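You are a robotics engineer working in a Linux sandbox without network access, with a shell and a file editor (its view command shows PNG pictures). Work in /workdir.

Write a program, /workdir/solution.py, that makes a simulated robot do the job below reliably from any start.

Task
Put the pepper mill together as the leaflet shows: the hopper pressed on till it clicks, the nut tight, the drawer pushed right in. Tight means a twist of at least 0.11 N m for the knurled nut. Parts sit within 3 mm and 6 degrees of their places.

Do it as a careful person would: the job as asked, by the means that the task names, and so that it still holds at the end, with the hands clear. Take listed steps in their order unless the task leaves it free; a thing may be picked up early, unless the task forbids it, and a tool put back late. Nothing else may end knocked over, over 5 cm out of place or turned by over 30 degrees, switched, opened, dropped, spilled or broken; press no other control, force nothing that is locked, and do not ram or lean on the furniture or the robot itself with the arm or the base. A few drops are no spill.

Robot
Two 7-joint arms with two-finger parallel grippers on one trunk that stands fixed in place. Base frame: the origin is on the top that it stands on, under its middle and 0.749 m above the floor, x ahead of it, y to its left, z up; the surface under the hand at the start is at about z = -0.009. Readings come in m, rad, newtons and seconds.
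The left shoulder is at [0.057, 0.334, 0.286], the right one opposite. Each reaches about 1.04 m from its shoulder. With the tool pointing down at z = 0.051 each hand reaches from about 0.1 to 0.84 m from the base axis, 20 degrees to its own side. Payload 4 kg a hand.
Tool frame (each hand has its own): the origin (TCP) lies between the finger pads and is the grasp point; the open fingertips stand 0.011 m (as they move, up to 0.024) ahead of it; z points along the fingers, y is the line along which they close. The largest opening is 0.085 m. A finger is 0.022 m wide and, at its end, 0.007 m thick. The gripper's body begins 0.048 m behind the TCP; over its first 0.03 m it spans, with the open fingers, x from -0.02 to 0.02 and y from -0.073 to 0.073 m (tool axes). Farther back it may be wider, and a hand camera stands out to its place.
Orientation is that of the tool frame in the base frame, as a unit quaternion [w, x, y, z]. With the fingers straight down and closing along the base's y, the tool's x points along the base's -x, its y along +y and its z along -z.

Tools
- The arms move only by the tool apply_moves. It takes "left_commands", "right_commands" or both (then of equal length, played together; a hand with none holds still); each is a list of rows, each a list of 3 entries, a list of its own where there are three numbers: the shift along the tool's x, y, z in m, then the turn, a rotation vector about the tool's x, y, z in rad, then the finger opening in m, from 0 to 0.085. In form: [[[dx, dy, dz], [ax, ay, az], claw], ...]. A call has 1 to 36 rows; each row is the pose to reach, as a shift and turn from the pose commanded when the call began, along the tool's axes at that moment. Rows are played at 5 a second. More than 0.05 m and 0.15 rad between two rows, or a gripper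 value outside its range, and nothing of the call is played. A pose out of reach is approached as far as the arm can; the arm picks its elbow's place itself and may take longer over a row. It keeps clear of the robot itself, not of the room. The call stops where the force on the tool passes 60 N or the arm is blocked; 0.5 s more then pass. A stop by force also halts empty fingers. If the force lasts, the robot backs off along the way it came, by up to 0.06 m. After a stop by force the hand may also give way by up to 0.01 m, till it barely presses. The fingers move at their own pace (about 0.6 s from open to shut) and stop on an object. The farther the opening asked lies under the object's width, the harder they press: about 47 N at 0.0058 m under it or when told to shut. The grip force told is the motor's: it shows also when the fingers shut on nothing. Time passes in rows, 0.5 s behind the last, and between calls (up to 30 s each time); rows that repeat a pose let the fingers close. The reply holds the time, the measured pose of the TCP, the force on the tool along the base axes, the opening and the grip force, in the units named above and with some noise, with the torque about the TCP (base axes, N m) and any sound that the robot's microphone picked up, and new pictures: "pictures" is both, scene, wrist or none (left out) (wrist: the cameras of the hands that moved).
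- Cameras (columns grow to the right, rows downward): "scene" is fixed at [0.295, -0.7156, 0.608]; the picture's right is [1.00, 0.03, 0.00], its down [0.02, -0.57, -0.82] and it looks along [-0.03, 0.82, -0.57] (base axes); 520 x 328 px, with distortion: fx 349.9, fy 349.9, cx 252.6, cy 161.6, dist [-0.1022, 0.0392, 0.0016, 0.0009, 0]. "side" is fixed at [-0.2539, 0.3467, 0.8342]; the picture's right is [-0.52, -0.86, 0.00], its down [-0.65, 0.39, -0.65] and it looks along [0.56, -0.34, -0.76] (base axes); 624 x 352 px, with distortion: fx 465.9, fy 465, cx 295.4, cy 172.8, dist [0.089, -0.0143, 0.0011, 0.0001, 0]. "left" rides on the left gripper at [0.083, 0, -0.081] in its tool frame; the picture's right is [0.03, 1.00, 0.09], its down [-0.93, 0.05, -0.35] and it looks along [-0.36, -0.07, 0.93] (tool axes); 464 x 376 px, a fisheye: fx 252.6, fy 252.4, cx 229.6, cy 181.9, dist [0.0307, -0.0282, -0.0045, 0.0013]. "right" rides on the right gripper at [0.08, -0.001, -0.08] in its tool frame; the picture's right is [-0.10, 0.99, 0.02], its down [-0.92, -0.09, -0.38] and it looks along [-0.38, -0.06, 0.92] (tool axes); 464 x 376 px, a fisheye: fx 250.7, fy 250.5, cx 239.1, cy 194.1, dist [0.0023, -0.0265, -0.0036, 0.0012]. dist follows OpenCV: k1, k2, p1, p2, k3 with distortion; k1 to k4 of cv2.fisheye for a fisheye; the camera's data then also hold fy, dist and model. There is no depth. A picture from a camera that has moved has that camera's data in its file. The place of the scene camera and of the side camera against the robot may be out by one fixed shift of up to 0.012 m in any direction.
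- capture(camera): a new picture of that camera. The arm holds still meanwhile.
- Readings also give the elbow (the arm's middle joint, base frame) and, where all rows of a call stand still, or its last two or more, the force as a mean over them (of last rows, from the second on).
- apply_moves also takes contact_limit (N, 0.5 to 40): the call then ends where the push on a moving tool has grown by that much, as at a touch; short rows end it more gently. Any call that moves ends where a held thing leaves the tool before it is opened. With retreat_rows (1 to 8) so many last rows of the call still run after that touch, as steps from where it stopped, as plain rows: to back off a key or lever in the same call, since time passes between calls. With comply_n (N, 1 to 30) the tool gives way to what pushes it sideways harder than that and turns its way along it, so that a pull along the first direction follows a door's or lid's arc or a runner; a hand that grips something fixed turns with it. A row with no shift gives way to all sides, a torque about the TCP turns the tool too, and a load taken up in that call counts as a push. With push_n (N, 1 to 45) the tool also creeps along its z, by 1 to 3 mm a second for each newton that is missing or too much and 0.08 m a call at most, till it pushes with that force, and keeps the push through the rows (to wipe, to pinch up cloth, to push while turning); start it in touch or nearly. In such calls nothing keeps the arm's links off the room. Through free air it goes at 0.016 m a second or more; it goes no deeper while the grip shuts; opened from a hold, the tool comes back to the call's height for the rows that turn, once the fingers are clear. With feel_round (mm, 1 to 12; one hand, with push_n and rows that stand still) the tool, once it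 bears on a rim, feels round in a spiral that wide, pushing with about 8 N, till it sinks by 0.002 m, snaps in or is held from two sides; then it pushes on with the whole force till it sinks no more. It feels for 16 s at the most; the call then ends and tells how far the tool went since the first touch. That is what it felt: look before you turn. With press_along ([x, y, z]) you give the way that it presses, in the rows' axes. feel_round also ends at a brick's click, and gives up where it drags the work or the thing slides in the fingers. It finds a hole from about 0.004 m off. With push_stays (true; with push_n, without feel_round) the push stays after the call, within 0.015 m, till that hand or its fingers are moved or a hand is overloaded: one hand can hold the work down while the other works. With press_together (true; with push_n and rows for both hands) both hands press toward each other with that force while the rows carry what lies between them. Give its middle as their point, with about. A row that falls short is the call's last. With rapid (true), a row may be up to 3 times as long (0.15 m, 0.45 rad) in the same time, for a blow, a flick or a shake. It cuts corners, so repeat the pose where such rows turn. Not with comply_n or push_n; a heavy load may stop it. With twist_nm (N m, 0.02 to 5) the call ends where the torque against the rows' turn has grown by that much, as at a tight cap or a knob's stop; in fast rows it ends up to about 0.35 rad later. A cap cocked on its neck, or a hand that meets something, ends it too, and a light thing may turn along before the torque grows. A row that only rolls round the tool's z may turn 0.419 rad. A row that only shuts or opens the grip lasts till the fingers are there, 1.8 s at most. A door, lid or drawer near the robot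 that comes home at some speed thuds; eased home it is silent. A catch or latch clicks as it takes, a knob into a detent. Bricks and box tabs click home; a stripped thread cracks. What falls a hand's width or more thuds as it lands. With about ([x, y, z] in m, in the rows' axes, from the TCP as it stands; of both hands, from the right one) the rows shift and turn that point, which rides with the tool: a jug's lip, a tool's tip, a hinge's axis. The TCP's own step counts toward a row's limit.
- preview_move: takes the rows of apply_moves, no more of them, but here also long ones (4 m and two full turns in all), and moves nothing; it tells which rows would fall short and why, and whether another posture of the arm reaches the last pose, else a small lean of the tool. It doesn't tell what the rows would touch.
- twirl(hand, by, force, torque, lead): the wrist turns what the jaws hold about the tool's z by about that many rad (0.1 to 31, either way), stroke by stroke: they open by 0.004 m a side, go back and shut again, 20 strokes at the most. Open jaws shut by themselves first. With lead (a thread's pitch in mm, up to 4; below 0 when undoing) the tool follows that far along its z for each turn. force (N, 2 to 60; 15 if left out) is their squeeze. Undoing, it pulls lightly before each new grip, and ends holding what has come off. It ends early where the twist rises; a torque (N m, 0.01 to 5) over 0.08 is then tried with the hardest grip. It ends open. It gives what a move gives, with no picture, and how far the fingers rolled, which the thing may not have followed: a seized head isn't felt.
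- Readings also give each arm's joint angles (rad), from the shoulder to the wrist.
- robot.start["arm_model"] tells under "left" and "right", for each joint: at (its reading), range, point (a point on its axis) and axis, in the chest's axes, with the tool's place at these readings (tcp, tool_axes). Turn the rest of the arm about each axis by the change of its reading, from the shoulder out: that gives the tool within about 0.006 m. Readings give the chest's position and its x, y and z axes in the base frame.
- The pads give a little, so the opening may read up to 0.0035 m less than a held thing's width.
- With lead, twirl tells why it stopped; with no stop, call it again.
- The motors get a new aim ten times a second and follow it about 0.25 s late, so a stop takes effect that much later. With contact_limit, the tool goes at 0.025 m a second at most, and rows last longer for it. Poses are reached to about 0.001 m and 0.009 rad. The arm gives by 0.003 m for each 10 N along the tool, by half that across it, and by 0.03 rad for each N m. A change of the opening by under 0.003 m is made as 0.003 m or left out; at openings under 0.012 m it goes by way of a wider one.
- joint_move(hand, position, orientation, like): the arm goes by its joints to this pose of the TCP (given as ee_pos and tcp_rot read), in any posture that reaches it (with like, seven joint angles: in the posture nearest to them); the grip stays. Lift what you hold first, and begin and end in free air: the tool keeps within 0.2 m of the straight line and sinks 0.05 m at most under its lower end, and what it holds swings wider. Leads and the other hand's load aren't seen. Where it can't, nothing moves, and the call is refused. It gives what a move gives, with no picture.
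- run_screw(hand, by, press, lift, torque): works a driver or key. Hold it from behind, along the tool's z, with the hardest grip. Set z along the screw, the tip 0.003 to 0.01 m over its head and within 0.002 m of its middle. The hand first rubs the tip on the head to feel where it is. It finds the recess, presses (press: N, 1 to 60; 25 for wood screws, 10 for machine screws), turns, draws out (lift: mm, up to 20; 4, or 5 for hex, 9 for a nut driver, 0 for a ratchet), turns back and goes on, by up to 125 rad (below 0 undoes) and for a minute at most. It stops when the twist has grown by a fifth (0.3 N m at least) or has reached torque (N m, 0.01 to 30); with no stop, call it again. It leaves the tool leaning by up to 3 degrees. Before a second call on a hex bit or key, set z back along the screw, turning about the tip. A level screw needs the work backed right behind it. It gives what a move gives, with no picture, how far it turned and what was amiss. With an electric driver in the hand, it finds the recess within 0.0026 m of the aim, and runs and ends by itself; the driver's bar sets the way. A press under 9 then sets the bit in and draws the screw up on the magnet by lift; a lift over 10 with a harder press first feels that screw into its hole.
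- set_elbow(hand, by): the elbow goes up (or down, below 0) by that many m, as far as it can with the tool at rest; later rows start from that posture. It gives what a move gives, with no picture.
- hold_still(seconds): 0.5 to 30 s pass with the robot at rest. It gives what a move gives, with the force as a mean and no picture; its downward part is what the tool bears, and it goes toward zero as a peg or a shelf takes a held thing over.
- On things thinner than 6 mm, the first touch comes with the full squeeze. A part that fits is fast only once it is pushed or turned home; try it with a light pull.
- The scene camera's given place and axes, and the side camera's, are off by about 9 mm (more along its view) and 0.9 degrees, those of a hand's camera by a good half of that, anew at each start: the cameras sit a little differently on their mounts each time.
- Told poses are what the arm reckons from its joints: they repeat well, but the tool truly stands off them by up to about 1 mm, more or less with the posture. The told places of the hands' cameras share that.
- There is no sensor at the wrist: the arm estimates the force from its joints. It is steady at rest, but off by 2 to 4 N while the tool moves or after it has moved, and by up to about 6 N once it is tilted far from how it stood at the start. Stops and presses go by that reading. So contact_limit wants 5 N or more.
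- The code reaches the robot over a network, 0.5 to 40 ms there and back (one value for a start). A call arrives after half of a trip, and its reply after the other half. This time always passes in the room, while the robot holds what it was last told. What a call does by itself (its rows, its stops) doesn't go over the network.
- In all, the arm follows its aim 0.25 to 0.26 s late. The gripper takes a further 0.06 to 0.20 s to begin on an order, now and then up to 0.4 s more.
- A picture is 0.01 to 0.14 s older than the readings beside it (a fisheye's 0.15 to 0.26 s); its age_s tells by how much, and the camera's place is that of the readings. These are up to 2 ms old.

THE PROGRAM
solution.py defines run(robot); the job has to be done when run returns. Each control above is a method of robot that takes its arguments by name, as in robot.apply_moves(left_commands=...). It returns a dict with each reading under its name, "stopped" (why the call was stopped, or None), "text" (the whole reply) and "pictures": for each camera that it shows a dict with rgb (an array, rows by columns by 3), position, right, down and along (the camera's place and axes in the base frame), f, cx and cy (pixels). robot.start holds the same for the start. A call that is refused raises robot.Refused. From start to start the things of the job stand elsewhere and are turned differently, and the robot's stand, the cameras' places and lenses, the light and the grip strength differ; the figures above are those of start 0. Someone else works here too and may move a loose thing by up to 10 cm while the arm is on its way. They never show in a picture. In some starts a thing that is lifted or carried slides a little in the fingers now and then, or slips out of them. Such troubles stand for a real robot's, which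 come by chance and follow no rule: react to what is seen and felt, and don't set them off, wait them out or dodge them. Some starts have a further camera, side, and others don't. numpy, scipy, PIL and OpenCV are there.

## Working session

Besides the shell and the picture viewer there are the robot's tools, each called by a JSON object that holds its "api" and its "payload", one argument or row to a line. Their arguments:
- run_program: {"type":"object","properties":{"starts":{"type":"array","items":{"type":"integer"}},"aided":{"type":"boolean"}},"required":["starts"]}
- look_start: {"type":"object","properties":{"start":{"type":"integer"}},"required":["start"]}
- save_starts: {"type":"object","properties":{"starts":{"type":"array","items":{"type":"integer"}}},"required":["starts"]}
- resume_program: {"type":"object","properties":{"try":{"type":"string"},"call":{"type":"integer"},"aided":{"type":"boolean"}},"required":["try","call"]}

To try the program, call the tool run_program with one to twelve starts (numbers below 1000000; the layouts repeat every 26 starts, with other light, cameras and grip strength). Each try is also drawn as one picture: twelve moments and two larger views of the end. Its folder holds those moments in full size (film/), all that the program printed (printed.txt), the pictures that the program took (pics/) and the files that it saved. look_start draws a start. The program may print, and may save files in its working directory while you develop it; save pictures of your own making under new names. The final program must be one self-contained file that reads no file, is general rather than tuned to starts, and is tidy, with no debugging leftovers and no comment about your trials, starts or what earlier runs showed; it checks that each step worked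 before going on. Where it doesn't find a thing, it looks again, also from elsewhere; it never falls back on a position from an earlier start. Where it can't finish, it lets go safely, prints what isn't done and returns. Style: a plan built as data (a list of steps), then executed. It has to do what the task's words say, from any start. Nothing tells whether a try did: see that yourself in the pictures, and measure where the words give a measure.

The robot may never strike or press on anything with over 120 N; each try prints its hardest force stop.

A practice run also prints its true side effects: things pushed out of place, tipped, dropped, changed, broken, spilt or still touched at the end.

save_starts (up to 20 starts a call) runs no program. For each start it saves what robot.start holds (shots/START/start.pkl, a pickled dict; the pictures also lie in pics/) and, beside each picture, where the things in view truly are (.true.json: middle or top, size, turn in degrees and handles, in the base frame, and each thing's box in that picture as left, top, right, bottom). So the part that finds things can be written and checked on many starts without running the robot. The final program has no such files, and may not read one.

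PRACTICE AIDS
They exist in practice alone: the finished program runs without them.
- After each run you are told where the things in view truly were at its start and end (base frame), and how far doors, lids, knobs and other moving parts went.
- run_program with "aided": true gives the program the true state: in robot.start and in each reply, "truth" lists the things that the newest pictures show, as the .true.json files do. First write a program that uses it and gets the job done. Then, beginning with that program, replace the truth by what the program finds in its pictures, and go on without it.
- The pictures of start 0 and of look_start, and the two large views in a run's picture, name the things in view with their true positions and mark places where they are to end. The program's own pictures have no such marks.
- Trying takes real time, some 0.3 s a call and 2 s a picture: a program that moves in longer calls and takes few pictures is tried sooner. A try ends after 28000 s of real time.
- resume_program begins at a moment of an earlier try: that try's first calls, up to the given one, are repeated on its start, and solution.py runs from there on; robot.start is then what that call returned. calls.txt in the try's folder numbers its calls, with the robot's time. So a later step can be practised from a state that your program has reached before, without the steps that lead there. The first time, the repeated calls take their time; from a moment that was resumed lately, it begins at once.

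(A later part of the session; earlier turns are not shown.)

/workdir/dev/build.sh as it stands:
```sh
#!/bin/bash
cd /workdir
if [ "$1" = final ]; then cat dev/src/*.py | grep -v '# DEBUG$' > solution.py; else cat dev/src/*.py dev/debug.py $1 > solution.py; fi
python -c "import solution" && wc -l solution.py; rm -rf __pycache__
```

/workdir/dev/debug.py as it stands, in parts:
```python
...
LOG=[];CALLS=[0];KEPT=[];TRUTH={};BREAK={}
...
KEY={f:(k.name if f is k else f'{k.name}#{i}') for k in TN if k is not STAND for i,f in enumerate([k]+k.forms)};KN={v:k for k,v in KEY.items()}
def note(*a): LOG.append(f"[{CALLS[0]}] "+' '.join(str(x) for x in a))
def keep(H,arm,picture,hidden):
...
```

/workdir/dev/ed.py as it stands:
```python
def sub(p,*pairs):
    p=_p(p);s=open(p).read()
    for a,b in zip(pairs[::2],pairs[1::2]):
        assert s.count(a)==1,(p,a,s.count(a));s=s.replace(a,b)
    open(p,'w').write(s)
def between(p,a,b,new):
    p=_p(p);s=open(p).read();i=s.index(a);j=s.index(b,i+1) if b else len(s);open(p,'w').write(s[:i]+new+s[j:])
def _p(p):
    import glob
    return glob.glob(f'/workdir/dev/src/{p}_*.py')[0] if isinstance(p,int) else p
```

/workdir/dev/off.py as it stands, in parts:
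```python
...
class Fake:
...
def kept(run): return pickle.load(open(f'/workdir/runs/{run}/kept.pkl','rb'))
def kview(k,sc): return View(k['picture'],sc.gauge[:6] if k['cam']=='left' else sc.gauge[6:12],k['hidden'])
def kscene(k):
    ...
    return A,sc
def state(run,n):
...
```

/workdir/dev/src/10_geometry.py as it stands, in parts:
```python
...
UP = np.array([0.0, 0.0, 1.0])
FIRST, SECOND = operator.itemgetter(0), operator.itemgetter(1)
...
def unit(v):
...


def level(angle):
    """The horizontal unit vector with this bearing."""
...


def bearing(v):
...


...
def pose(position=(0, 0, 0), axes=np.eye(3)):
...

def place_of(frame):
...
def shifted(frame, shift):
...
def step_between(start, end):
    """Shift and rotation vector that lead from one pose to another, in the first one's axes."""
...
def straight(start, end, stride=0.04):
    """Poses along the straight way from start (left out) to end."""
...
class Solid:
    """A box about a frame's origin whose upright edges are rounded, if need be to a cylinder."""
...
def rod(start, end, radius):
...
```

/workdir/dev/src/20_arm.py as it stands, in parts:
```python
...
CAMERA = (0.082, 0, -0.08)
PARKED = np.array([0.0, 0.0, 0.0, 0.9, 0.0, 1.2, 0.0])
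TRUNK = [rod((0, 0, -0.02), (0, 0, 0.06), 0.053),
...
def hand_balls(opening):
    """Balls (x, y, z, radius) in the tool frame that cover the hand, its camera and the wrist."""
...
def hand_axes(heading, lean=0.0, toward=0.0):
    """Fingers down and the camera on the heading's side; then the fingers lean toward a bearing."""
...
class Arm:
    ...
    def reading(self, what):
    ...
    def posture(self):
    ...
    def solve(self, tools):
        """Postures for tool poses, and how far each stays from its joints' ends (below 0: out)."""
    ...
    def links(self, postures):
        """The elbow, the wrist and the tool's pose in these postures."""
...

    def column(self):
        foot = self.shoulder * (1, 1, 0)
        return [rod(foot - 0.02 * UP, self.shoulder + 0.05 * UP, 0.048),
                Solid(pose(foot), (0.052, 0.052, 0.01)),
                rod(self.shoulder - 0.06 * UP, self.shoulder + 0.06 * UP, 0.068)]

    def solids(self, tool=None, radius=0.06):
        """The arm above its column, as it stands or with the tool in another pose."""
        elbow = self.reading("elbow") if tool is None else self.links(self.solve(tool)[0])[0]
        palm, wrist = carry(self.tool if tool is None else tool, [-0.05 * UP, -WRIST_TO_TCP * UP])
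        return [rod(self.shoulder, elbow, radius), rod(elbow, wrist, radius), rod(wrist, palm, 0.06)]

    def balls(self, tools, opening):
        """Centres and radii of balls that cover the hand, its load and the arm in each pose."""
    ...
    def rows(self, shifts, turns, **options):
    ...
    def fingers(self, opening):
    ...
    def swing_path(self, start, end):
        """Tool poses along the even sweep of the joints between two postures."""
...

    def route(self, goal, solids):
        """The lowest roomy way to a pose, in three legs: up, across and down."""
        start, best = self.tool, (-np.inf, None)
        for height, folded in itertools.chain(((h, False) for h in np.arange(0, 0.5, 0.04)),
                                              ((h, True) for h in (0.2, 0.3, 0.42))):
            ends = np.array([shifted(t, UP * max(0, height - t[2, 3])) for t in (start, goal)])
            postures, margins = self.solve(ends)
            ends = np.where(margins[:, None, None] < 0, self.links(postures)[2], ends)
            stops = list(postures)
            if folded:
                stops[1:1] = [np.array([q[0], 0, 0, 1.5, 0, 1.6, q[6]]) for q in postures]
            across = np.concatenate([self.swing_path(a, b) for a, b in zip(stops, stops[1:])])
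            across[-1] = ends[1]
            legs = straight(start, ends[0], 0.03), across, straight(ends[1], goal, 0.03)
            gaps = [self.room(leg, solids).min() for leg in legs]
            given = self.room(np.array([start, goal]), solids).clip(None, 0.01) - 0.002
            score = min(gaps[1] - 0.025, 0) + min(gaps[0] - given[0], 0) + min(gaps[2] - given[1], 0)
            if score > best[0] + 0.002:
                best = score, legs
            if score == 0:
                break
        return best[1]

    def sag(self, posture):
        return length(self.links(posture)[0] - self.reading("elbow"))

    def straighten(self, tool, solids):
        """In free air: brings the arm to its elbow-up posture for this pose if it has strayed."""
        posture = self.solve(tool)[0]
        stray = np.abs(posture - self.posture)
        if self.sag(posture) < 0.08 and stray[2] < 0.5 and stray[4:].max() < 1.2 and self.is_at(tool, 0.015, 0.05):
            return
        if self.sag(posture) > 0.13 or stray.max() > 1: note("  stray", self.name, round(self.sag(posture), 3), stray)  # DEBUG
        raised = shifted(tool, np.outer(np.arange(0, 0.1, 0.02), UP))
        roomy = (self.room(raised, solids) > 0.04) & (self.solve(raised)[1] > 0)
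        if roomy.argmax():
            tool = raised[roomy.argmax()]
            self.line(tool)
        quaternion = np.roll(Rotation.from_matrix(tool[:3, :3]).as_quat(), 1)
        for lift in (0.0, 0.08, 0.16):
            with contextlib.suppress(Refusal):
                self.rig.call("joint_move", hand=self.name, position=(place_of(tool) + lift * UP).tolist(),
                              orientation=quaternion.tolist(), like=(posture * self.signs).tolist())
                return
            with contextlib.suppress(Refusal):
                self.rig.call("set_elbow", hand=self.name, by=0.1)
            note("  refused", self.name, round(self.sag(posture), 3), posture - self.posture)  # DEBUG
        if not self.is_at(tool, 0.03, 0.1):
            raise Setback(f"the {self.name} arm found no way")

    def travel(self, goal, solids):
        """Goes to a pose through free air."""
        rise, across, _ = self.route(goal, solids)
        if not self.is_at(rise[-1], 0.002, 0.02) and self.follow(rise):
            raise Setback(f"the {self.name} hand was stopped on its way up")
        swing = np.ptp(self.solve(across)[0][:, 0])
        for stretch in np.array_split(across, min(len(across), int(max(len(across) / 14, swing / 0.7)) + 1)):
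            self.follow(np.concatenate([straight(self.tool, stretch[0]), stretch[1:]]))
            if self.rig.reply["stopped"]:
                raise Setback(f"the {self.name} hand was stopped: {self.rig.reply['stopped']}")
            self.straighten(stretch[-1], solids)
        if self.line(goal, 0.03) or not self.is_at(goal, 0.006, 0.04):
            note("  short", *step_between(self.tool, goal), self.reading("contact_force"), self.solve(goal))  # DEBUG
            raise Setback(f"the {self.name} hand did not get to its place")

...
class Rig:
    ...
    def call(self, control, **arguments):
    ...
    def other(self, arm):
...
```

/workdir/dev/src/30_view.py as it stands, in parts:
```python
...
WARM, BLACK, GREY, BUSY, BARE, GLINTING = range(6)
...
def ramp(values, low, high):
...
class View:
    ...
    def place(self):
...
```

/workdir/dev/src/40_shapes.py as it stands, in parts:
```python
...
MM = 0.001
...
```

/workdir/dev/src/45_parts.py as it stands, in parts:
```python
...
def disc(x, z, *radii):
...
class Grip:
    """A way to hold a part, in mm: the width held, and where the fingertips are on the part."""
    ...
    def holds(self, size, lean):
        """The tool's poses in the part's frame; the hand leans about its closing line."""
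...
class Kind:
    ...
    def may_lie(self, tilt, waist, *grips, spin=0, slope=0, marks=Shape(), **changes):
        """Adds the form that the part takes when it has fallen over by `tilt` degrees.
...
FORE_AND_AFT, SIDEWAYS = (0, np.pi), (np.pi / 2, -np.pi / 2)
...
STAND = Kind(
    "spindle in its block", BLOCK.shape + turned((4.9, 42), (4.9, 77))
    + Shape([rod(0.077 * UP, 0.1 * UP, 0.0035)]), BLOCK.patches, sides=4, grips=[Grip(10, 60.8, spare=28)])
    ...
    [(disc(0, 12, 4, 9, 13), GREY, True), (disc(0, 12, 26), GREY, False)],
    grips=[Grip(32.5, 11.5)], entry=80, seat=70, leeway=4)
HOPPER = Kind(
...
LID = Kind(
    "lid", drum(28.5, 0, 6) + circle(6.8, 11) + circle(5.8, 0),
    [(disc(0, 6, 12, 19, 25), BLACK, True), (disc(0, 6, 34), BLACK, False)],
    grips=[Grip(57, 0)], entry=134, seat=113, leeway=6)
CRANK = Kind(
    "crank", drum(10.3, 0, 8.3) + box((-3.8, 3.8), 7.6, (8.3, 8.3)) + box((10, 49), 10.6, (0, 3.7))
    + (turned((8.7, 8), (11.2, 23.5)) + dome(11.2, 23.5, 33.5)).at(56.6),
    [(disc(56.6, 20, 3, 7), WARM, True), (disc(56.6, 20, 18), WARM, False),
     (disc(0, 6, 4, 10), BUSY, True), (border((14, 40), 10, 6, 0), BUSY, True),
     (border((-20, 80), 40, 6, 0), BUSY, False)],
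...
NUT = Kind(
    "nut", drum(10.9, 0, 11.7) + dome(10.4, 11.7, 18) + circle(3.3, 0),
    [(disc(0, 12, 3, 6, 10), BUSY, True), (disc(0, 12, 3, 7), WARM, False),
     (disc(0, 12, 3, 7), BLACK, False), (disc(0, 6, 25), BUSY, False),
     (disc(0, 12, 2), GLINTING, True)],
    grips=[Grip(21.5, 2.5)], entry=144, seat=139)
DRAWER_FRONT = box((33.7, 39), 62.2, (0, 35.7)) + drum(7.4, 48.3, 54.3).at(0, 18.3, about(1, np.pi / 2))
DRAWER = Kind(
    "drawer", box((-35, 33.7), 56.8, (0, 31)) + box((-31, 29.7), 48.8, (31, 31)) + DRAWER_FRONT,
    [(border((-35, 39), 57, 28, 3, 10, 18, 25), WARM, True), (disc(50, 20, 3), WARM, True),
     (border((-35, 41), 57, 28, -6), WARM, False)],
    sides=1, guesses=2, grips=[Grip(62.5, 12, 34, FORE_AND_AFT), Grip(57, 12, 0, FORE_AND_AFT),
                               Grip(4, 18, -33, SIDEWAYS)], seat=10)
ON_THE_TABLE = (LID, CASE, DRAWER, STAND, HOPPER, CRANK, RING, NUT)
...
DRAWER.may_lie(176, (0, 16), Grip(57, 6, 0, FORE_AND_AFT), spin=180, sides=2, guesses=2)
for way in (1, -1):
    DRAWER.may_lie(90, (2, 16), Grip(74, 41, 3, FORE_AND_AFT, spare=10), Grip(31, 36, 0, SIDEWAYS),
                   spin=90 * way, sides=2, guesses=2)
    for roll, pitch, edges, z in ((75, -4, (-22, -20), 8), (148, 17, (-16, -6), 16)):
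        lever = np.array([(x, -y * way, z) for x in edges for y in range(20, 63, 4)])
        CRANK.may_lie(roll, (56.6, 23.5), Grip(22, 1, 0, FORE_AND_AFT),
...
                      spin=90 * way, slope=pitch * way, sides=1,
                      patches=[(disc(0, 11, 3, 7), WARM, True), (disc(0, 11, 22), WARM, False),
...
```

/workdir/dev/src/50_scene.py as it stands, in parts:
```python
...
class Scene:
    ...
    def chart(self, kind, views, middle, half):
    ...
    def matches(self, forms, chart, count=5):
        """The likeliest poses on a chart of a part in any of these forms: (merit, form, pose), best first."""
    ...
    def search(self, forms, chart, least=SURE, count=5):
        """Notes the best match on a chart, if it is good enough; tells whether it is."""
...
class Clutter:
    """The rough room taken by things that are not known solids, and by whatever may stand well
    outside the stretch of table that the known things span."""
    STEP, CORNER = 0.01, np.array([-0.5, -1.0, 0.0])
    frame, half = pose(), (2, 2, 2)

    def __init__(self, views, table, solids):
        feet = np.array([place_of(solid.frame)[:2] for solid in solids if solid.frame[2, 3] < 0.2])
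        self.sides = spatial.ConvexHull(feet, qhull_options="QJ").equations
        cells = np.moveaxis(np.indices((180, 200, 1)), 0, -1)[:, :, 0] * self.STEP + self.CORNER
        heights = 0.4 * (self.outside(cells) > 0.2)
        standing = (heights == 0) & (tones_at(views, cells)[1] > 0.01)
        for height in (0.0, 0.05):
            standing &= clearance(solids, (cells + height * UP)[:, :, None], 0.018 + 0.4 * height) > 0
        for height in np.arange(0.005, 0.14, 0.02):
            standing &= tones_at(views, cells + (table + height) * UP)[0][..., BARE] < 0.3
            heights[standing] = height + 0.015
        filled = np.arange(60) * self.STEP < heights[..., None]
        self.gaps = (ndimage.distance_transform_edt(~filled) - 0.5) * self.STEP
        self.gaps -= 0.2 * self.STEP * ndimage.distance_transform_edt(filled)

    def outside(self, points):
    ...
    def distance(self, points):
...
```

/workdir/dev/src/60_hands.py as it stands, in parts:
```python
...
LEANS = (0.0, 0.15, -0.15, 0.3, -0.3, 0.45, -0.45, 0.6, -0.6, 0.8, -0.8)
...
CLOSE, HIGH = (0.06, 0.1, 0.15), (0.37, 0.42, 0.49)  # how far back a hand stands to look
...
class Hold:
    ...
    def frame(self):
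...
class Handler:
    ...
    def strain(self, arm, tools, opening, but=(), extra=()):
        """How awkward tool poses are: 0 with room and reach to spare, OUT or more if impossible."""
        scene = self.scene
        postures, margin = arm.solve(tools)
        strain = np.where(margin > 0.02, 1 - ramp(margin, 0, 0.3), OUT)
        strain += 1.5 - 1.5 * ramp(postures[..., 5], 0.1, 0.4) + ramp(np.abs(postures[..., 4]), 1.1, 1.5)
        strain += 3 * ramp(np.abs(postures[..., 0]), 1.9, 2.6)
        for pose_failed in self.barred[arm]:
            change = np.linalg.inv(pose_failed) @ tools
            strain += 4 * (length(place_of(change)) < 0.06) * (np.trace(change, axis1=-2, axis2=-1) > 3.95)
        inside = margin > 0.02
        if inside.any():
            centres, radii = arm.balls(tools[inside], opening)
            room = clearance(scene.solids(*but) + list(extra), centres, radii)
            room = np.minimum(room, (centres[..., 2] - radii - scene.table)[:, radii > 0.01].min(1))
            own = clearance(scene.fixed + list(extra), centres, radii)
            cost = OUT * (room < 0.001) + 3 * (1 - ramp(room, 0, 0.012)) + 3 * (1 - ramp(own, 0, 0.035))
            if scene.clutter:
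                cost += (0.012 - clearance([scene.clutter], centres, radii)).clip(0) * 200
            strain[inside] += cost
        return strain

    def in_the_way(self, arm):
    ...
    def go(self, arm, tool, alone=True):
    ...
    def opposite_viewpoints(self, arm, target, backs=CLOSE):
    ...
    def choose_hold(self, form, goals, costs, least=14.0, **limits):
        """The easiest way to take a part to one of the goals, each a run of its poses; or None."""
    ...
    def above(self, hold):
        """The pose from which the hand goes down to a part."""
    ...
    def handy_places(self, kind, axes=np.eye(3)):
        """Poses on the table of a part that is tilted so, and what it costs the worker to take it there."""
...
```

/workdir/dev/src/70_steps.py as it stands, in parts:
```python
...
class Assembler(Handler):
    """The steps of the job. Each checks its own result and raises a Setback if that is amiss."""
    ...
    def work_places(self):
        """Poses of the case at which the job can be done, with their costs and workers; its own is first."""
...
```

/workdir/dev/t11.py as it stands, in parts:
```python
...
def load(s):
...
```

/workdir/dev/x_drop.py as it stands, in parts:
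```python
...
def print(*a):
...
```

```bash
cd /workdir; cat > /tmp/t.py <<'E'
exec(open('/workdir/dev/off.py').read())
for run,n,t in (('042_start39',11,(0.2,0.3,0)),('042_start44',6,(0.12,0.14,0)),('042_start44',6,(0.08,0.18,0))):
    A,sc=state(run,n)
    for arm in A.rig.arms:
        for c,tool in A.opposite_viewpoints(arm,np.array(t),HIGH):
            q=arm.solve(tool)[0];print(run,arm.name,round(c,2),tool[:3,3],q,*arm.links(q)[:2])
E
python /tmp/t.py; sed -n '908,923p' runs/042_start39/calls.txt | awk '{printf "%s %s; ",$2,$4}'; grep -l preview dev/*.py; grep -h -m3 -i "fall short\|would" runs/00*/printed.txt runs/01*/printed.txt | cut -c1-400 | head -5
```

```text
042_start39 left 0.0 [0.2  0.3  0.37] [-0.21 -0.42 -0.    1.96  0.    1.6  -0.73] [-0.11  0.37  0.67] [0.2  0.3  0.68]
042_start39 left 0.0 [0.2  0.3  0.37] [-0.21 -0.42 -0.    1.96  0.    1.6   2.41] [-0.11  0.37  0.67] [0.2  0.3  0.68]
042_start39 right 0.75 [0.2  0.21 0.36] [1.28 0.41 0.   1.2  0.07 1.29 1.26] [ 0.11 -0.17  0.67] [0.2  0.13 0.66]
042_start39 right 0.75 [0.2  0.21 0.36] [ 1.28  0.41  0.    1.2   0.07  1.29 -1.88] [ 0.11 -0.17  0.67] [0.2  0.13 0.66]
042_start44 left 0.0 [0.12 0.14 0.37] [-1.26 -0.28 -0.    1.88  0.    1.54 -1.26] [0.03 0.44 0.69] [0.12 0.14 0.68]
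042_start44 left 0.0 [0.12 0.14 0.37] [-1.26 -0.28 -0.    1.88  0.    1.54  1.88] [0.03 0.44 0.69] [0.12 0.14 0.68]
042_start44 right 0.0 [0.12 0.14 0.37] [1.44 0.39 0.   1.17 0.   1.58 1.44] [ 0.08 -0.17  0.68] [0.12 0.14 0.68]
042_start44 right 0.0 [0.12 0.14 0.37] [ 1.44  0.39  0.    1.17  0.    1.58 -1.7 ] [ 0.08 -0.17  0.68] [0.12 0.14 0.68]
042_start44 left 0.0 [0.08 0.18 0.37] [-1.44 -0.4  -0.    1.95  0.    1.59 -1.96] [0.04 0.49 0.67] [0.08 0.18 0.68]
042_start44 left 0.0 [0.08 0.18 0.37] [-1.44 -0.4  -0.    1.95  0.    1.59  1.18] [0.04 0.49 0.67] [0.08 0.18 0.68]
042_start44 right 0.0 [0.08 0.18 0.37] [1.53 0.49 0.   1.01 0.   1.64 1.01] [ 0.07 -0.13  0.66] [0.08 0.18 0.68]
042_start44 right 0.0 [0.08 0.18 0.37] [ 1.53  0.49  0.    1.01  0.    1.64 -2.13] [ 0.07 -0.13  0.66] [0.08 0.18 0.68]
1400.1 apply_moves; 1402.7 apply_moves; 1405.2 apply_moves; 1407.5 apply_moves; 1408.2 apply_moves; 1410.4 apply_moves; 1412.5 apply_moves; 1413.2 apply_moves; 1413.2 capture; 1415.7 apply_moves; 1418.2 apply_moves; 1420.3 apply_moves; 1421.0 apply_moves; 1421.0 capture; 1424.2 apply_moves; 1427.0 apply_moves; dev/e14.py
{'stopped': None, 'text': 'left hand would fall short: row 1 (row 1: joint 4, 7 at its end (1 is at the shoulder); short by 0.123 m and 0.0 rad; no clear posture reaches the last pose from here; it does with the tool turned by [-0.105, 0.175, -0.175] rad about the base axes)', 'left hand would fall short': 'row 1 (row 1: joint 4, 7 at its end (1 is at the shoulder); short by 0.123 m and 0.0 rad; n
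left hand would fall short: row 1 (row 1: joint 4, 7 at its end (1 is at the shoulder); short by 0.315 m and 0.0 rad; no clear posture reaches the last pose from here)
left hand would fall short: row 1 (row 1: joint 7 at its end (1 is at the shoulder); short by 0.481 m and 0.0 rad; no clear posture reaches the last pose from here)
```

```bash
cd /workdir; cat > dev/x_prev.py <<'E'
import re
def _run(robot):
    A=Assembler(robot);L,R=A.rig.arms;rng=np.random.default_rng(1);out=[]
    for arm,home,cols in ((R,(0.3,0.2,0.3),((0.057,0.334),(0,0))),(L,(0.33,0.25,0.3),((0.057,0.334),))):
        A.go(arm,pose(home,hand_axes(bearing(np.array(home)-arm.shoulder))))
        for opening in (0.085,0.036):
            arm.fingers(opening)
            for c in cols:
              n=0
              for _ in range(3000):
                if n>=(22 if c[1] else 10): break
                d=rng.uniform(-2,1.0);z=rng.choice([0.02,0.02,0.1,0.22]);lean=rng.choice([0,0.3,0.45,0.6,0.8])
                h=d+np.pi+rng.uniform(-0.7,0.7);ax=hand_axes(h+rng.choice([0,np.pi,rng.uniform(0,6.28)]),lean,h)
                r=np.arange(0.3,0.0,-0.003);T=pose(np.r_[c,z]+r[:,None]*level(d),ax)
                own=A.scene.fixed+A.rig.other(arm).solids()
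                room=arm.room(T,own);i=np.argmax(room<0.049)
                T=T[max(0,i-4):i+26];room=room[max(0,i-4):i+26]
                q,m=arm.solve(T)
                if i<4 or m.min()<0.1 or abs(q[0,6]-arm.posture[6])>2.6 or q[:,5].min()<0.3 or room.min()>0: continue
                n+=1
                lead=arm.swing_path(arm.solve(arm.tool)[0],q[0]);lead=lead[np.linspace(0,len(lead)-1,6).astype(int)[1:]]
                s,t=step_between(arm.tool,np.concatenate([lead,T]))
                try: txt=robot.preview_move(**{arm.name+'_commands':[[list(map(float,a)),list(map(float,b)),opening] for a,b in zip(s,t)]})['text']
                except robot.Refused as e: txt='REF '+str(e)
                out.append(dict(arm=arm.name,opening=opening,c=c,T=T,txt=txt,other=[(o.frame,o.half,o.rounding) for o in A.rig.other(arm).solids()]))
    pickle.dump(out,open('prev.pkl','wb'))
    for o in out[:2]: print(o['txt'][:500])
E
dev/build.sh dev/x_prev.py
```

```text
2348 solution.py
```

{"api": "run_program", "payload": {
  "starts": [43],
  "aided": true
}}

```text
start 43: the program ran to its end; ended at 34 s after 126 calls; force stops 0; side effects: none; picture: runs/043_start43/film.png
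truly, at the start (base frame, m): pepper mill case middle [0.286, 0.112, 0.04], turned -19.0 degrees; grinder spindle middle [0.197, 0.012, 0.052], turned -83.0 degrees; burr ring middle [0.162, 0.448, 0.008], turned -46.0 degrees; hopper lid middle [0.064, 0.163, 0.003], turned 83.0 degrees; crank middle [0.133, 0.106, 0.015], turned -162.0 degrees; pepper drawer middle [0.288, 0.334, 0.017], turned -136.0 degrees; brass hopper middle [0.322, 0.492, 0.015], turned -86.0 degrees; knurled nut middle [0.137, 0.333, 0.007], turned 63.0 degrees; pepper mill leaflet middle [0.552, 0.103, 0.128], turned -77.0 degrees; pillar candle middle [0.339, -0.168, 0.03], turned -47.0 degrees; brass finial middle [0.275, -0.115, 0.008], turned -92.0 degrees; spindle block middle [0.197, 0.012, 0.008], turned -87.0 degrees; brass finial middle [0.225, -0.143, 0.008], turned -63.0 degrees; brass finial middle [0.24, -0.186, 0.008], turned -48.0 degrees; wide pane middle [0.256, -0.279, 0.056], turned -3.0 degrees
truly, at the end (base frame, m): pepper mill case middle [0.286, 0.112, 0.04], turned -19.0 degrees; grinder spindle middle [0.197, 0.012, 0.052], turned -83.0 degrees; burr ring middle [0.162, 0.448, 0.008], turned -46.0 degrees; hopper lid middle [0.064, 0.163, 0.003], turned 83.0 degrees; crank middle [0.133, 0.106, 0.015], turned -162.0 degrees; pepper drawer middle [0.288, 0.334, 0.017], turned -136.0 degrees; brass hopper middle [0.322, 0.492, 0.015], turned -86.0 degrees; knurled nut middle [0.137, 0.333, 0.007], turned 63.0 degrees; pepper mill leaflet middle [0.552, 0.103, 0.128], turned -77.0 degrees; spindle block middle [0.197, 0.012, 0.008], turned -87.0 degrees
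right hand would fall short: row 32, 33, 34, 35 (row 32: the arm would meet the other arm; short by 0.005 m and 0.0 rad; no clear posture reaches the last pose from here; it does with the tool turned by [-0.209, 0.297, 0.367] rad about the base axes)
right hand would fall short: row 28, 29, 30, 31, 32, 33, 34, 35 (row 28: the arm would meet the robot's body; short by 0.005 m and 0.0 rad; no clear posture reaches the last pose from here; it does with the tool turned by [0.436, -0.262, -0.14] rad about the base axes)
```

```bash
cd /workdir; cat > /tmp/t.py <<'E'
exec(open('/workdir/dev/off.py').read())
import re,collections
A=Assembler(Fake(17));O=pickle.load(open('/workdir/runs/043_start43/prev.pkl','rb'))
names=['tbase','tbar','tpole','Lcol','Lplate','Lsh','Rcol','Rplate','Rsh','oup','ofore','ohand']
G=collections.defaultdict(list)
for o in O:
    arm=A.rig.arms[o['arm']=='right'];m=re.search(r'\(row (\d+): ([^;]*); short by ([\d.]+)',o['txt'])
    S=A.scene.fixed+[Solid(*s) for s in o['other']]
    if m and int(m[1])<=6: G['lead '+m[2]].append(0);continue
    i=int(m[1])-6 if m else len(o['T'])-1
    T=o['T'][i];T=shifted(T,unit(place_of(o['T'][0]-T))*(float(m[3]) if m else 0))
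    c,r=arm.balls(T,o['opening']);D=np.array([s.distance(c)-r for s in S]);a,b=np.unravel_index(D.argmin(),D.shape)
    hb=hand_balls(o['opening']);bn=str((hb[b,[0,2]]*1000).round().astype(int).tolist()) if b<len(hb) else 'arm'
    G[(o['arm'],names[a],m[2][-10:] if m else 'ok')].append(f"{bn}{'w' if o['opening']>0.05 else 'n'}:{D.min()*1000:.0f}")
for k,v in G.items(): print(k,len(v),' '.join(sorted(map(str,v))).replace(', ',','))
E
python /tmp/t.py
```

```text
('right', 'Lsh', ' other arm') 12 [-44,-105]n:-11 [-44,-105]n:-7 [-44,-105]n:-8 [-5,5]n:-0 [-5,5]n:-0 [-5,5]w:-12 [-5,5]w:-6 [5,5]w:-2 [56,-165]w:-9 [87,-92]n:-23 [87,-92]w:-10 [87,-92]w:-21
('right', 'Lcol', "bot's body") 13 [-44,-105]n:-2 [-44,-105]w:-1 [-44,-105]w:-2 [-44,-105]w:0 [-5,5]w:10 [-5,5]w:8 [-5,5]w:8 [0,-45]n:6 [87,-92]n:-10 [87,-92]n:-8 [87,-92]w:-3 [87,-92]w:-7 [87,-92]w:2
('right', 'Lsh', "bot's body") 7 [-44,-105]n:-3 [-44,-105]w:-10 [0,-310]n:-6 [0,-310]n:-8 [0,-310]w:-14 [0,-310]w:-2 [87,-92]n:-2
('right', 'oup', "bot's body") 1 [0,-310]w:-6
('right', 'Lplate', "bot's body") 5 [-5,17]n:-10 [-5,5]w:1 [5,17]n:-10 [5,17]n:-12 [5,5]w:1
('right', 'Lsh', 'ok') 5 [0,-310]n:-17 [87,-92]n:-26 [87,-92]n:-27 [87,-92]n:-27 [87,-92]w:-27
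('right', 'tpole', 'ok') 1 [87,-92]w:-9
('right', 'tpole', "bot's body") 5 [-5,17]n:7 [87,-92]n:-4 [87,-92]n:-4 [87,-92]n:-4 [87,-92]w:-8
('right', 'tbar', 'ok') 8 [-44,-105]n:-17 [-5,17]n:-24 [-5,5]w:-0 [-5,5]w:-13 [-5,5]w:-18 [5,5]w:-13 [87,-92]n:-10 [87,-92]w:-2
('right', 'tbar', "bot's body") 2 [-44,-105]w:-8 [0,-35]w:-18
('right', 'tbase', "bot's body") 4 [-5,17]n:-11 [-5,17]n:-14 [-5,17]n:-14 [-5,5]w:3
('right', 'oup', 'ok') 1 [56,-165]n:-26
('left', 'Lplate', 'ok') 4 [5,17]n:-5 [5,17]n:-7 [5,5]w:-2 [5,5]w:-3
('left', 'Lsh', 'ok') 11 [-44,-105]n:-27 [-44,-105]w:-24 [-44,-105]w:-25 [-44,-105]w:-26 [-44,-105]w:-27 [-44,-105]w:-27 [-44,-105]w:-28 [-44,-105]w:-28 [-44,-105]w:-29 [-44,-105]w:-29 [-5,-7]w:-6
('left', 'Lsh', "bot's body") 21 [-44,-105]n:-16 [-5,-7]n:-1 [-5,-7]n:-1 [-5,-7]n:-2 [-5,-7]w:-10 [-5,-7]w:-10 [-5,-7]w:-5 [-5,-7]w:-9 [-5,5]n:-10 [-5,5]n:-8 [-5,5]w:-13 [0,-45]n:-12 [0,-45]n:-15 [0,-45]n:-15 [0,-45]n:-18 [0,-45]n:-19 [0,-45]n:-19 [5,-7]w:-10 [5,-7]w:-8 [5,5]w:-15 [87,-92]n:-8
('left', 'Lcol', 'ok') 1 [-5,5]w:-7
('left', 'Lcol', "bot's body") 5 [-5,17]n:-11 [-5,17]n:-9 [-5,5]w:4 [5,17]n:1 [5,17]n:3
('left', 'Lplate', "bot's body") 1 [-5,17]n:-2
lead joint 4 at its end (1 is at the shoulder) 1 0
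```

```bash
cd /workdir; du -sh runs; cat > /tmp/t.py <<'E'
import pickle,glob,numpy as np,re
N=['pepper mill case','pepper drawer','spindle block','brass hopper','hopper lid','crank','burr ring','knurled nut']
seen={};rows=[]
for f in sorted(glob.glob('/workdir/runs/0[2-4]*/kept.pkl')):
    s=int(re.search(r'start(\d+)',f)[1])
    if s in seen: continue
    try: K=pickle.load(open(f,'rb'))
    except Exception: continue
    if len(K)<14 or K[0]['call']>20: continue
    T=K[13]['truth'];seen[s]=1
    for n in N:
        if n in T:
            c=np.array(T[n]['centre'][:2]);d=min(np.linalg.norm(c-p) for p in ((0.057,0.334),(0.057,-0.334),(0,0)))
            if d<0.135: rows.append((round(d,3),s,n.split()[-1],c.tolist()))
print(len(seen));print(*[f'{r[0]} s{r[1]} {r[2]} {r[3]}' for r in sorted(rows)],sep='; ')
E
python /tmp/t.py
```

```text
6.9G	runs
36
0.08 s43 nut [0.137, 0.333]; 0.097 s7 ring [0.091, 0.035]; 0.097 s33 ring [0.091, 0.035]; 0.098 s3 nut [0.078, -0.06]; 0.1 s18 nut [0.096, 0.028]; 0.1 s40 nut [-0.014, 0.405]; 0.1 s44 nut [0.096, 0.028]; 0.109 s0 nut [0.065, 0.088]; 0.118 s10 hopper [0.174, -0.32]; 0.118 s36 hopper [0.174, -0.32]; 0.118 s40 block [0.068, 0.096]; 0.118 s40 drawer [0.175, 0.33]; 0.119 s6 lid [0.146, -0.255]; 0.119 s32 lid [0.146, -0.255]; 0.122 s7 crank [0.086, -0.215]; 0.122 s33 crank [0.086, -0.215]; 0.123 s15 block [0.114, -0.045]; 0.123 s41 block [0.114, -0.045]; 0.124 s22 nut [0.103, 0.069]; 0.126 s20 hopper [0.181, 0.358]; 0.132 s5 block [0.182, -0.293]; 0.132 s31 block [0.182, -0.293]; 0.133 s2 block [0.076, -0.109]; 0.134 s4 lid [0.134, -0.004]; 0.134 s30 lid [0.134, -0.004]; 0.134 s40 lid [0.047, 0.2]
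```

```bash
cd /workdir; df -h . | tail -1; rm -rf runs/00[2-9]_*/pics runs/0[12]*_*/pics runs/03*_*/pics; cat > /tmp/e.py <<'E'
exec(open('dev/ed.py').read())
between(45,"for way in (1, -1):",None,'''for way in (1, -1):
    DRAWER.may_lie(90, (2, 16), Grip(74, 41, 3, FORE_AND_AFT, spare=10), Grip(31, 36, 0, SIDEWAYS),
                   spin=90 * way, sides=2, guesses=2)
for ways, roll, pitch, edges, z in (((1, -1), 75, -4, (-22, -20), 8), ((1, -1), 148, 17, (-16, -6), 16),
                                    ((1,), 180, 22, (-5, 5), 17)):
    for way in ways:
        lever = np.array([(x, -y * way, z) for x in edges for y in range(20, 63, 4)])
        CRANK.may_lie(roll, (56.6, 23.5), Grip(22, 1, 0, FORE_AND_AFT),
                      Grip(12, 1, np.mean(edges) + 2, SIDEWAYS, spare=26, slack=10, y=-56 * way),
                      spin=90 * way, slope=pitch * way, sides=1,
                      patches=[(disc(0, 11, 3, 7), WARM, True), (disc(0, 11, 22), WARM, False),
                               (lever * MM, BUSY, True), ((lever + (20, 0, 0)) * MM, BUSY, False)])
''')
between(20,"    def column(self):","    def solids(",'''    def column(self):
        """The arm's upright part, with the berth that the robot keeps round it."""
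        foot = self.shoulder * (1, 1, 0)
        return [rod(foot - 0.02 * UP, self.shoulder + 0.05 * UP, 0.057),
                Solid(pose(foot), (0.052, 0.052, 0.01)),
                rod(self.shoulder - 0.06 * UP, self.shoulder + 0.06 * UP, 0.068)]

''')
between(20,"    def route(self","    def sag(",'''    def climb(self, tool, height, solids):
        """Where the way up from a pose ends, and the room that it lacks; it slants to pass the robot's body."""
        feet = np.array([arm.shoulder for arm in self.rig.arms] + [np.zeros(3)])
        away = unit(min((place_of(tool) - feet) * (1, 1, 0), key=length))
        wanted, options = min(self.room(tool, solids), 0.01) - 0.002, []
        for slant in (0.0, 0.35, 0.9):
            top = shifted(tool, max(0, height - tool[2, 3]) * (UP + slant * away))
            posture, margin = self.solve(top)
            top = self.links(posture)[2] if margin < 0 else top
            lack = max(0, wanted - self.room(straight(tool, top, 0.03), solids).min())
            options.append((top, lack + 0.002 * slant * (lack > 0)))
            if not lack:
                break
        return min(options, key=SECOND)

    def route(self, goal, solids):
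        """The first two legs of the lowest roomy way to a pose: up and across, to go down from there."""
        start, best = self.tool, (np.inf, None)
        for height, folded in itertools.chain(((h, False) for h in np.arange(0, 0.5, 0.04)),
                                              ((h, True) for h in (0.2, 0.3, 0.42))):
            ends, lacks = map(np.array, zip(*(self.climb(tool, height, solids) for tool in (start, goal))))
            stops = list(self.solve(ends)[0])
            if folded:
                stops[1:1] = [np.array([q[0], 0, 0, 1.5, 0, 1.6, q[6]]) for q in stops]
            across = np.concatenate([self.swing_path(a, b) for a, b in zip(stops, stops[1:])])
            across[-1] = ends[1]
            lack = max(0, 0.025 - self.room(across, solids).min()) + lacks.sum()
            if lack < best[0] - 0.002:
                best = lack, (straight(start, ends[0], 0.03), across)
            if not lack:
                break
        if best[0] > 0.02: note("  cramped", self.name, round(best[0], 3), start[:3, 3], goal[:3, 3])  # DEBUG
        return best[1]

''')
sub(20,"rise, across, _ = self.route","rise, across = self.route","len(across) / 14","len(across) / 10",
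'''        for lift in (0.0, 0.08, 0.16):
            with contextlib.suppress(Refusal):
                self.rig.call("joint_move", hand=self.name, position=(place_of(tool) + lift * UP).tolist(),
''','''        for place in (place_of(tool), place_of(tool) + 0.08 * UP, (place_of(tool) + OPEN_AIR) / 2):
            with contextlib.suppress(Refusal):
                self.rig.call("joint_move", hand=self.name, position=place.tolist(),
''',"PARKED = ","OPEN_AIR = (0.5, 0, 0.55)\nPARKED = ",
'''        if self.sag(posture) > 0.13 or stray.max() > 1: note("  stray", self.name, round(self.sag(posture), 3), stray)  # DEBUG''','''        if self.sag(posture) > 0.13 or stray.max() > 1: note("  stray", self.name, round(self.sag(posture), 3), stray, self.reading("elbow"))  # DEBUG''')
sub(60,"        strain += 3 * ramp(np.abs(postures[..., 0]), 1.9, 2.6)\n","        strain += 3 * ramp(np.abs(postures[..., 0]), 1.9, 2.6) + 3 * ramp(-postures[..., 1], 0.0, 0.35)\n")
sub(50,'''        heights = 0.4 * (self.outside(cells) > 0.2)
''','''        low, high = feet.min(0) - 0.14, np.maximum(feet.max(0), (0.7, 0)) + 0.14
        walled = ((cells[..., :2] < low) | (cells[..., :2] > high)).any(-1)
        heights = np.maximum(0.4 * (self.outside(cells) > 0.2), walled)
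''','''and by whatever may stand well
    outside the stretch of table that the known things span."""''','''and by whatever may stand well
    outside the stretch of table that the known things span, walls included."""''')
E
python /tmp/e.py; cat > /tmp/t.py <<'E'
exec(open('/workdir/dev/off.py').read())
import re,time
done=set()
for f in sorted(glob.glob('/workdir/runs/0[2-4]*/states.pkl'),reverse=True):
    s=int(re.search(r'start(\d+)',f)[1])
    if s%26 in done or s%2!=int(sys.argv[1]): continue
    try: A,sc=state(f,3)
    except Exception as e: continue
    if 'spindle#2' in pickle.load(open(f,'rb'))[3]['places'] or True:
        if STAND not in sc.places: continue
    done.add(s%26)
    o=A.work_places();a=(round(o[0][1],1),round(o[1][1],1))
    C=sc.clutter;feet=np.array([place_of(x.frame)[:2] for x in sc.solids() if x.frame[2,3]<0.2])
    cells=np.moveaxis(np.indices((180,200,1)),0,-1)[:,:,0]*C.STEP+C.CORNER
    low,high=feet.min(0)-0.14,np.maximum(feet.max(0),(0.7,0))+0.14
    filled=(C.gaps<0)|((cells[...,:2]<low)|(cells[...,:2]>high)).any(-1)[...,None]
    C.gaps=(ndimage.distance_transform_edt(~filled)-0.5)*C.STEP-0.2*C.STEP*ndimage.distance_transform_edt(filled)
    o=A.work_places();A.worker=o[1][2]
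    print(s,low,high,a,(round(o[0][1],1),round(o[1][1],1)),[round(min(np.min([A.strain(arm,sc.places[k]@k.grips[0].holds(sc.size,l),(k.grips[0].width+16)*MM,[k]).min() for l in (0,0.45)]) for arm in A.rig.arms),1) for k in ON_THE_TABLE if k in sc.places],flush=True)
E
sed -i "s/^def note/KN['spindle in its block']=KN['spindle#1']=STAND\ndef note/" dev/debug.py
(python /tmp/t.py 0 > /tmp/a.txt & python /tmp/t.py 1 > /tmp/b.txt; wait); cat /tmp/a.txt /tmp/b.txt
```

```text
/dev/vda        252G  9.1G   73G  12% /
44 [-0.17 -0.53] [0.84 0.47] (6.1, 2.6) (6.1, 2.6) [0.0, 0.0, 0.0, 0.0, 0.0, 0.5, 0.0, 4.8]
42 [-0.17 -0.47] [0.84 0.47] (109.6, 0.5) (109.6, 0.5) [0.0, 0.0, 2.3, 0.0, 0.0, 0.0, 0.0, 0.0]
40 [-0.17 -0.52] [0.84 0.65] (98.8, 0.2) (98.8, 0.2) [0.6, 0.0, 100.0, 0.0, 0.6, 0.0, 0.0, 100.0]
36 [-0.17 -0.47] [0.84 0.47] (-1.1, 0.4) (-1.1, 0.4) [0.0, 0.0, 1.8, 0.0, 1.6, 0.0, 0.0, 0.0]
34 [-0.17 -0.73] [0.84 0.58] (11.6, 2.1) (11.6, 2.1) [0.0, 0.0, 0.0, 0.0, 0.0, 0.0, 0.0, 0.0]
38 [-0.26 -0.77] [0.93 0.47] (108.9, 1.3) (108.9, 1.3) [0.0, 0.0, 0.0, 0.0, 0.0, 0.0, 0.0, 0.0]
6 [-0.17 -0.49] [0.84 0.47] (110.8, 0.4) (110.8, 0.4) [2.3, 0.0, 1.2, 0.0, 0.0, 3.2, 0.0, 0.0]
4 [-0.17 -0.73] [0.84 0.51] (109.9, 0.5) (109.9, 0.5) [2.1, 0.0, 5.4, 0.0, 0.0, 0.0, 0.0, 0.0]
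24 [-0.17 -0.47] [0.84 0.47] (-1.1, 1.6) (-1.1, 1.6) [0.0, 0.0, 0.0, 0.0, 0.0, 0.0, 0.0, 0.0]
43 [-0.17 -0.62] [0.84 0.63] (-1.2, 0.1) (-1.2, 0.1) [0.0, 0.0, 0.0, 0.0, 0.2, 0.0, 0.8, 100.0]
41 [-0.17 -0.71] [0.84 0.6 ] (104.7, 0.9) (104.7, 0.9) [0.0, 0.0, 0.0, 0.2, 0.0, 2.0, 0.0, 0.0]
39 [-0.17 -0.84] [0.84 0.49] (109.7, 0.6) (109.7, 0.6) [0.0, 0.0, 0.0, 0.0, 0.0, 1.2, 0.0, 0.0]
35 [-0.17 -0.47] [0.84 0.47] (0.7, 0.2) (0.7, 0.2) [0.0, 0.0, 0.0, 0.0, 0.0, 0.0, 0.0, 0.0]
33 [-0.17 -0.47] [0.84 0.47] (111.0, 1.7) (111.0, 1.7) [0.0, 0.0, 0.1, 0.0, 0.0, 4.4, 3.2, 0.0]
37 [-0.17 -0.47] [0.84 0.47] (108.3, 0.7) (108.3, 0.7) [0.0, 0.0, 0.0, 0.0, 0.0, 0.0, 0.0, 0.0]
5 [-0.17 -0.47] [0.84 0.47] (111.6, 1.6) (111.6, 1.8) [0.8, 0.0, 0.0, 0.6, 0.0, 100.0, 0.0, 0.0]
1 [-0.17 -0.71] [0.84 0.64] (0.8, 1.5) (0.8, 1.5) [0.0, 0.0, 0.0, 0.0, 0.0, 3.5, 0.6, 0.0]
```

```bash
cd /workdir; cat > /tmp/t.py <<'E'
exec(open('/workdir/dev/off.py').read())
import time
for run,n,k in (('042_start43',11,NUT),('042_start40',11,NUT),('042_start40',14,DRAWER),('042_start40',8,LID)):
    A,sc=state(run,n);print(run,k.name,sc.places[k][:3,3].round(3).tolist())
    for g in k.grips:
        for arm in A.rig.arms: print('  ',g.width,arm.name,[round(A.strain(arm,sc.places[k]@g.holds(sc.size,l),(g.width+16)*MM,[k]).min(),1) for l in LEANS])
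    h=A.choose_hold(k,*A.handy_places(k),least=24)
    if h:
        t=time.time();r=h.arm.route(A.above(h),A.in_the_way(h.arm));print(LOG[-2:],r[1][-1][:3,3],A.above(h)[:3,3],time.time()-t)
K=[k for k in kept('042_start41') if 729<k['call']<851];A,sc=kscene(K[0])
for grp in (K[:2],K[-4:]):
    V=[kview(k,sc) for k in grp]
    M=sc.matches(CRANK.forms,sc.chart(CRANK,V,(0.25,0.15,0),0.07),2)
    print('  ',[(round(m,2),KEY[f],fr[:2,3].round(3).tolist()) for m,f,fr in M[:3]])
E
python /tmp/t.py
```

```text
042_start43 nut [0.136, 0.333, -0.002]
   21.5 left [100.0, 100.0, 100.0, 100.0, 100.0, 100.0, 100.0, 100.0, 100.0, 100.0, 100.0]
   21.5 right [100.0, 100.0, 100.0, 100.0, 100.0, 100.0, 100.0, 100.0, 100.0, 4.3, 100.0]
["[0] hold nut ('right', 0.8, 21.5, 0.0) 8.63"] [0.18 0.33 0.16] [0.15 0.33 0.07] 0.0380101203918457
042_start40 nut [-0.012, 0.405, -0.002]
   21.5 left [102.2, 100.0, 100.0, 100.0, 100.0, 100.0, 100.0, 100.0, 10.9, 100.0, 11.1]
   21.5 right [100.0, 100.0, 100.0, 100.0, 100.0, 100.0, 100.0, 100.0, 100.0, 100.0, 100.0]
["[0] hold nut ('right', 0.8, 21.5, 0.0) 8.63", "[0] hold nut ('left', 0.6, 21.5, 0.0) 14.86"] [-0.02  0.41  0.4 ] [-0.02  0.41  0.07] 0.11241507530212402
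042_start40 drawer [0.184, 0.334, -0.002]
   62.5 left [100.0, 100.0, 100.0, 100.0, 100.0, 100.0, 100.0, 100.0, 3.6, 100.0, 2.2]
   62.5 right [106.0, 106.0, 106.0, 106.0, 6.0, 100.0, 100.0, 100.0, 100.0, 100.0, 100.0]
   57 left [100.4, 100.2, 100.2, 100.0, 100.0, 100.0, 100.0, 100.0, 0.4, 100.0, 0.0]
   57 right [106.0, 106.0, 2.0, 100.0, 100.0, 100.0, 100.0, 100.0, 100.0, 100.0, 100.0]
   4 left [100.5, 100.2, 100.2, 100.0, 100.0, 100.0, 100.0, 100.0, 3.2, 100.0, 100.0]
   4 right [1.0, 0.7, 0.0, 0.1, 0.0, 0.0, 0.4, 0.0, 2.5, 2.1, 100.0]
["[0] hold nut ('left', 0.6, 21.5, 0.0) 14.86", "[0] hold drawer ('right', 0.0, 4, 0.0) 3.97"] [0.21 0.35 0.08] [0.21 0.35 0.08] 0.013574838638305664
042_start40 lid [0.047, 0.2, -0.002]
   57 left [100.9, 100.6, 100.6, 100.1, 100.1, 100.0, 1.9, 100.0, 0.5, 18.2, 2.7]
   57 right [5.1, 2.4, 0.6, 1.1, 0.1, 0.6, 0.6, 0.9, 0.9, 1.1, 4.1]
["[0] hold drawer ('right', 0.0, 4, 0.0) 3.97", "[0] hold lid ('right', 0.15, 57, 0.0) 2.2"] [0.05 0.2  0.42] [0.05 0.2  0.06] 0.1941227912902832
   [(0.08, 'crank#6', [0.252, 0.177]), (0.06, 'crank', [0.25, 0.119]), (0.05, 'crank#4', [0.253, 0.177])]
   [(0.09, 'crank#6', [0.25, 0.179]), (0.07, 'crank#4', [0.252, 0.179]), (0.06, 'crank#3', [0.25, 0.179])]
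```

```bash
cd /workdir; cat > /tmp/e.py <<'E'
exec(open('dev/ed.py').read())
sub(45,"grips=[Grip(21.5, 2.5)], entry","grips=[Grip(21.5, 2.5), Grip(21.5, 2.5, 8, FORE_AND_AFT, copies=12)], entry",
"grips=[Grip(32.5, 11.5)], entry","grips=[Grip(32.5, 11.5), Grip(32.5, 4, 8, FORE_AND_AFT, copies=12)], entry")
E
python /tmp/e.py; python /tmp/t.py | head -12; dev/build.sh dev/x_drop.py
```

```text
042_start43 nut [0.136, 0.333, -0.002]
   21.5 left [100.0, 100.0, 100.0, 100.0, 100.0, 100.0, 100.0, 100.0, 100.0, 100.0, 100.0]
   21.5 right [100.0, 100.0, 100.0, 100.0, 100.0, 100.0, 100.0, 100.0, 100.0, 4.3, 100.0]
   21.5 left [100.0, 100.0, 100.0, 100.0, 100.0, 100.0, 100.0, 100.0, 5.1, 100.0, 4.4]
   21.5 right [106.0, 100.0, 106.0, 100.0, 100.0, 100.0, 3.5, 100.0, 4.2, 3.6, 4.3]
["[0] hold nut ('right', 0.45, 21.5, 0.0) 7.92"] [0.17 0.32 0.16] [0.15 0.33 0.07] 0.05742526054382324
042_start40 nut [-0.012, 0.405, -0.002]
   21.5 left [102.2, 100.0, 100.0, 100.0, 100.0, 100.0, 100.0, 100.0, 10.9, 100.0, 11.1]
   21.5 right [100.0, 100.0, 100.0, 100.0, 100.0, 100.0, 100.0, 100.0, 100.0, 100.0, 100.0]
   21.5 left [101.8, 100.0, 100.0, 100.0, 100.0, 100.0, 100.0, 100.0, 10.3, 100.0, 10.0]
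   21.5 right [100.0, 100.0, 100.0, 100.0, 100.0, 100.0, 100.0, 100.0, 100.0, 100.0, 100.0]
["[0] hold nut ('right', 0.45, 21.5, 0.0) 7.92", "[0] hold nut ('left', 0.6, 21.5, 0.0) 14.86"] [-0.02  0.41  0.4 ] [-0.02  0.41  0.07] 0.10895681381225586
2370 solution.py
```

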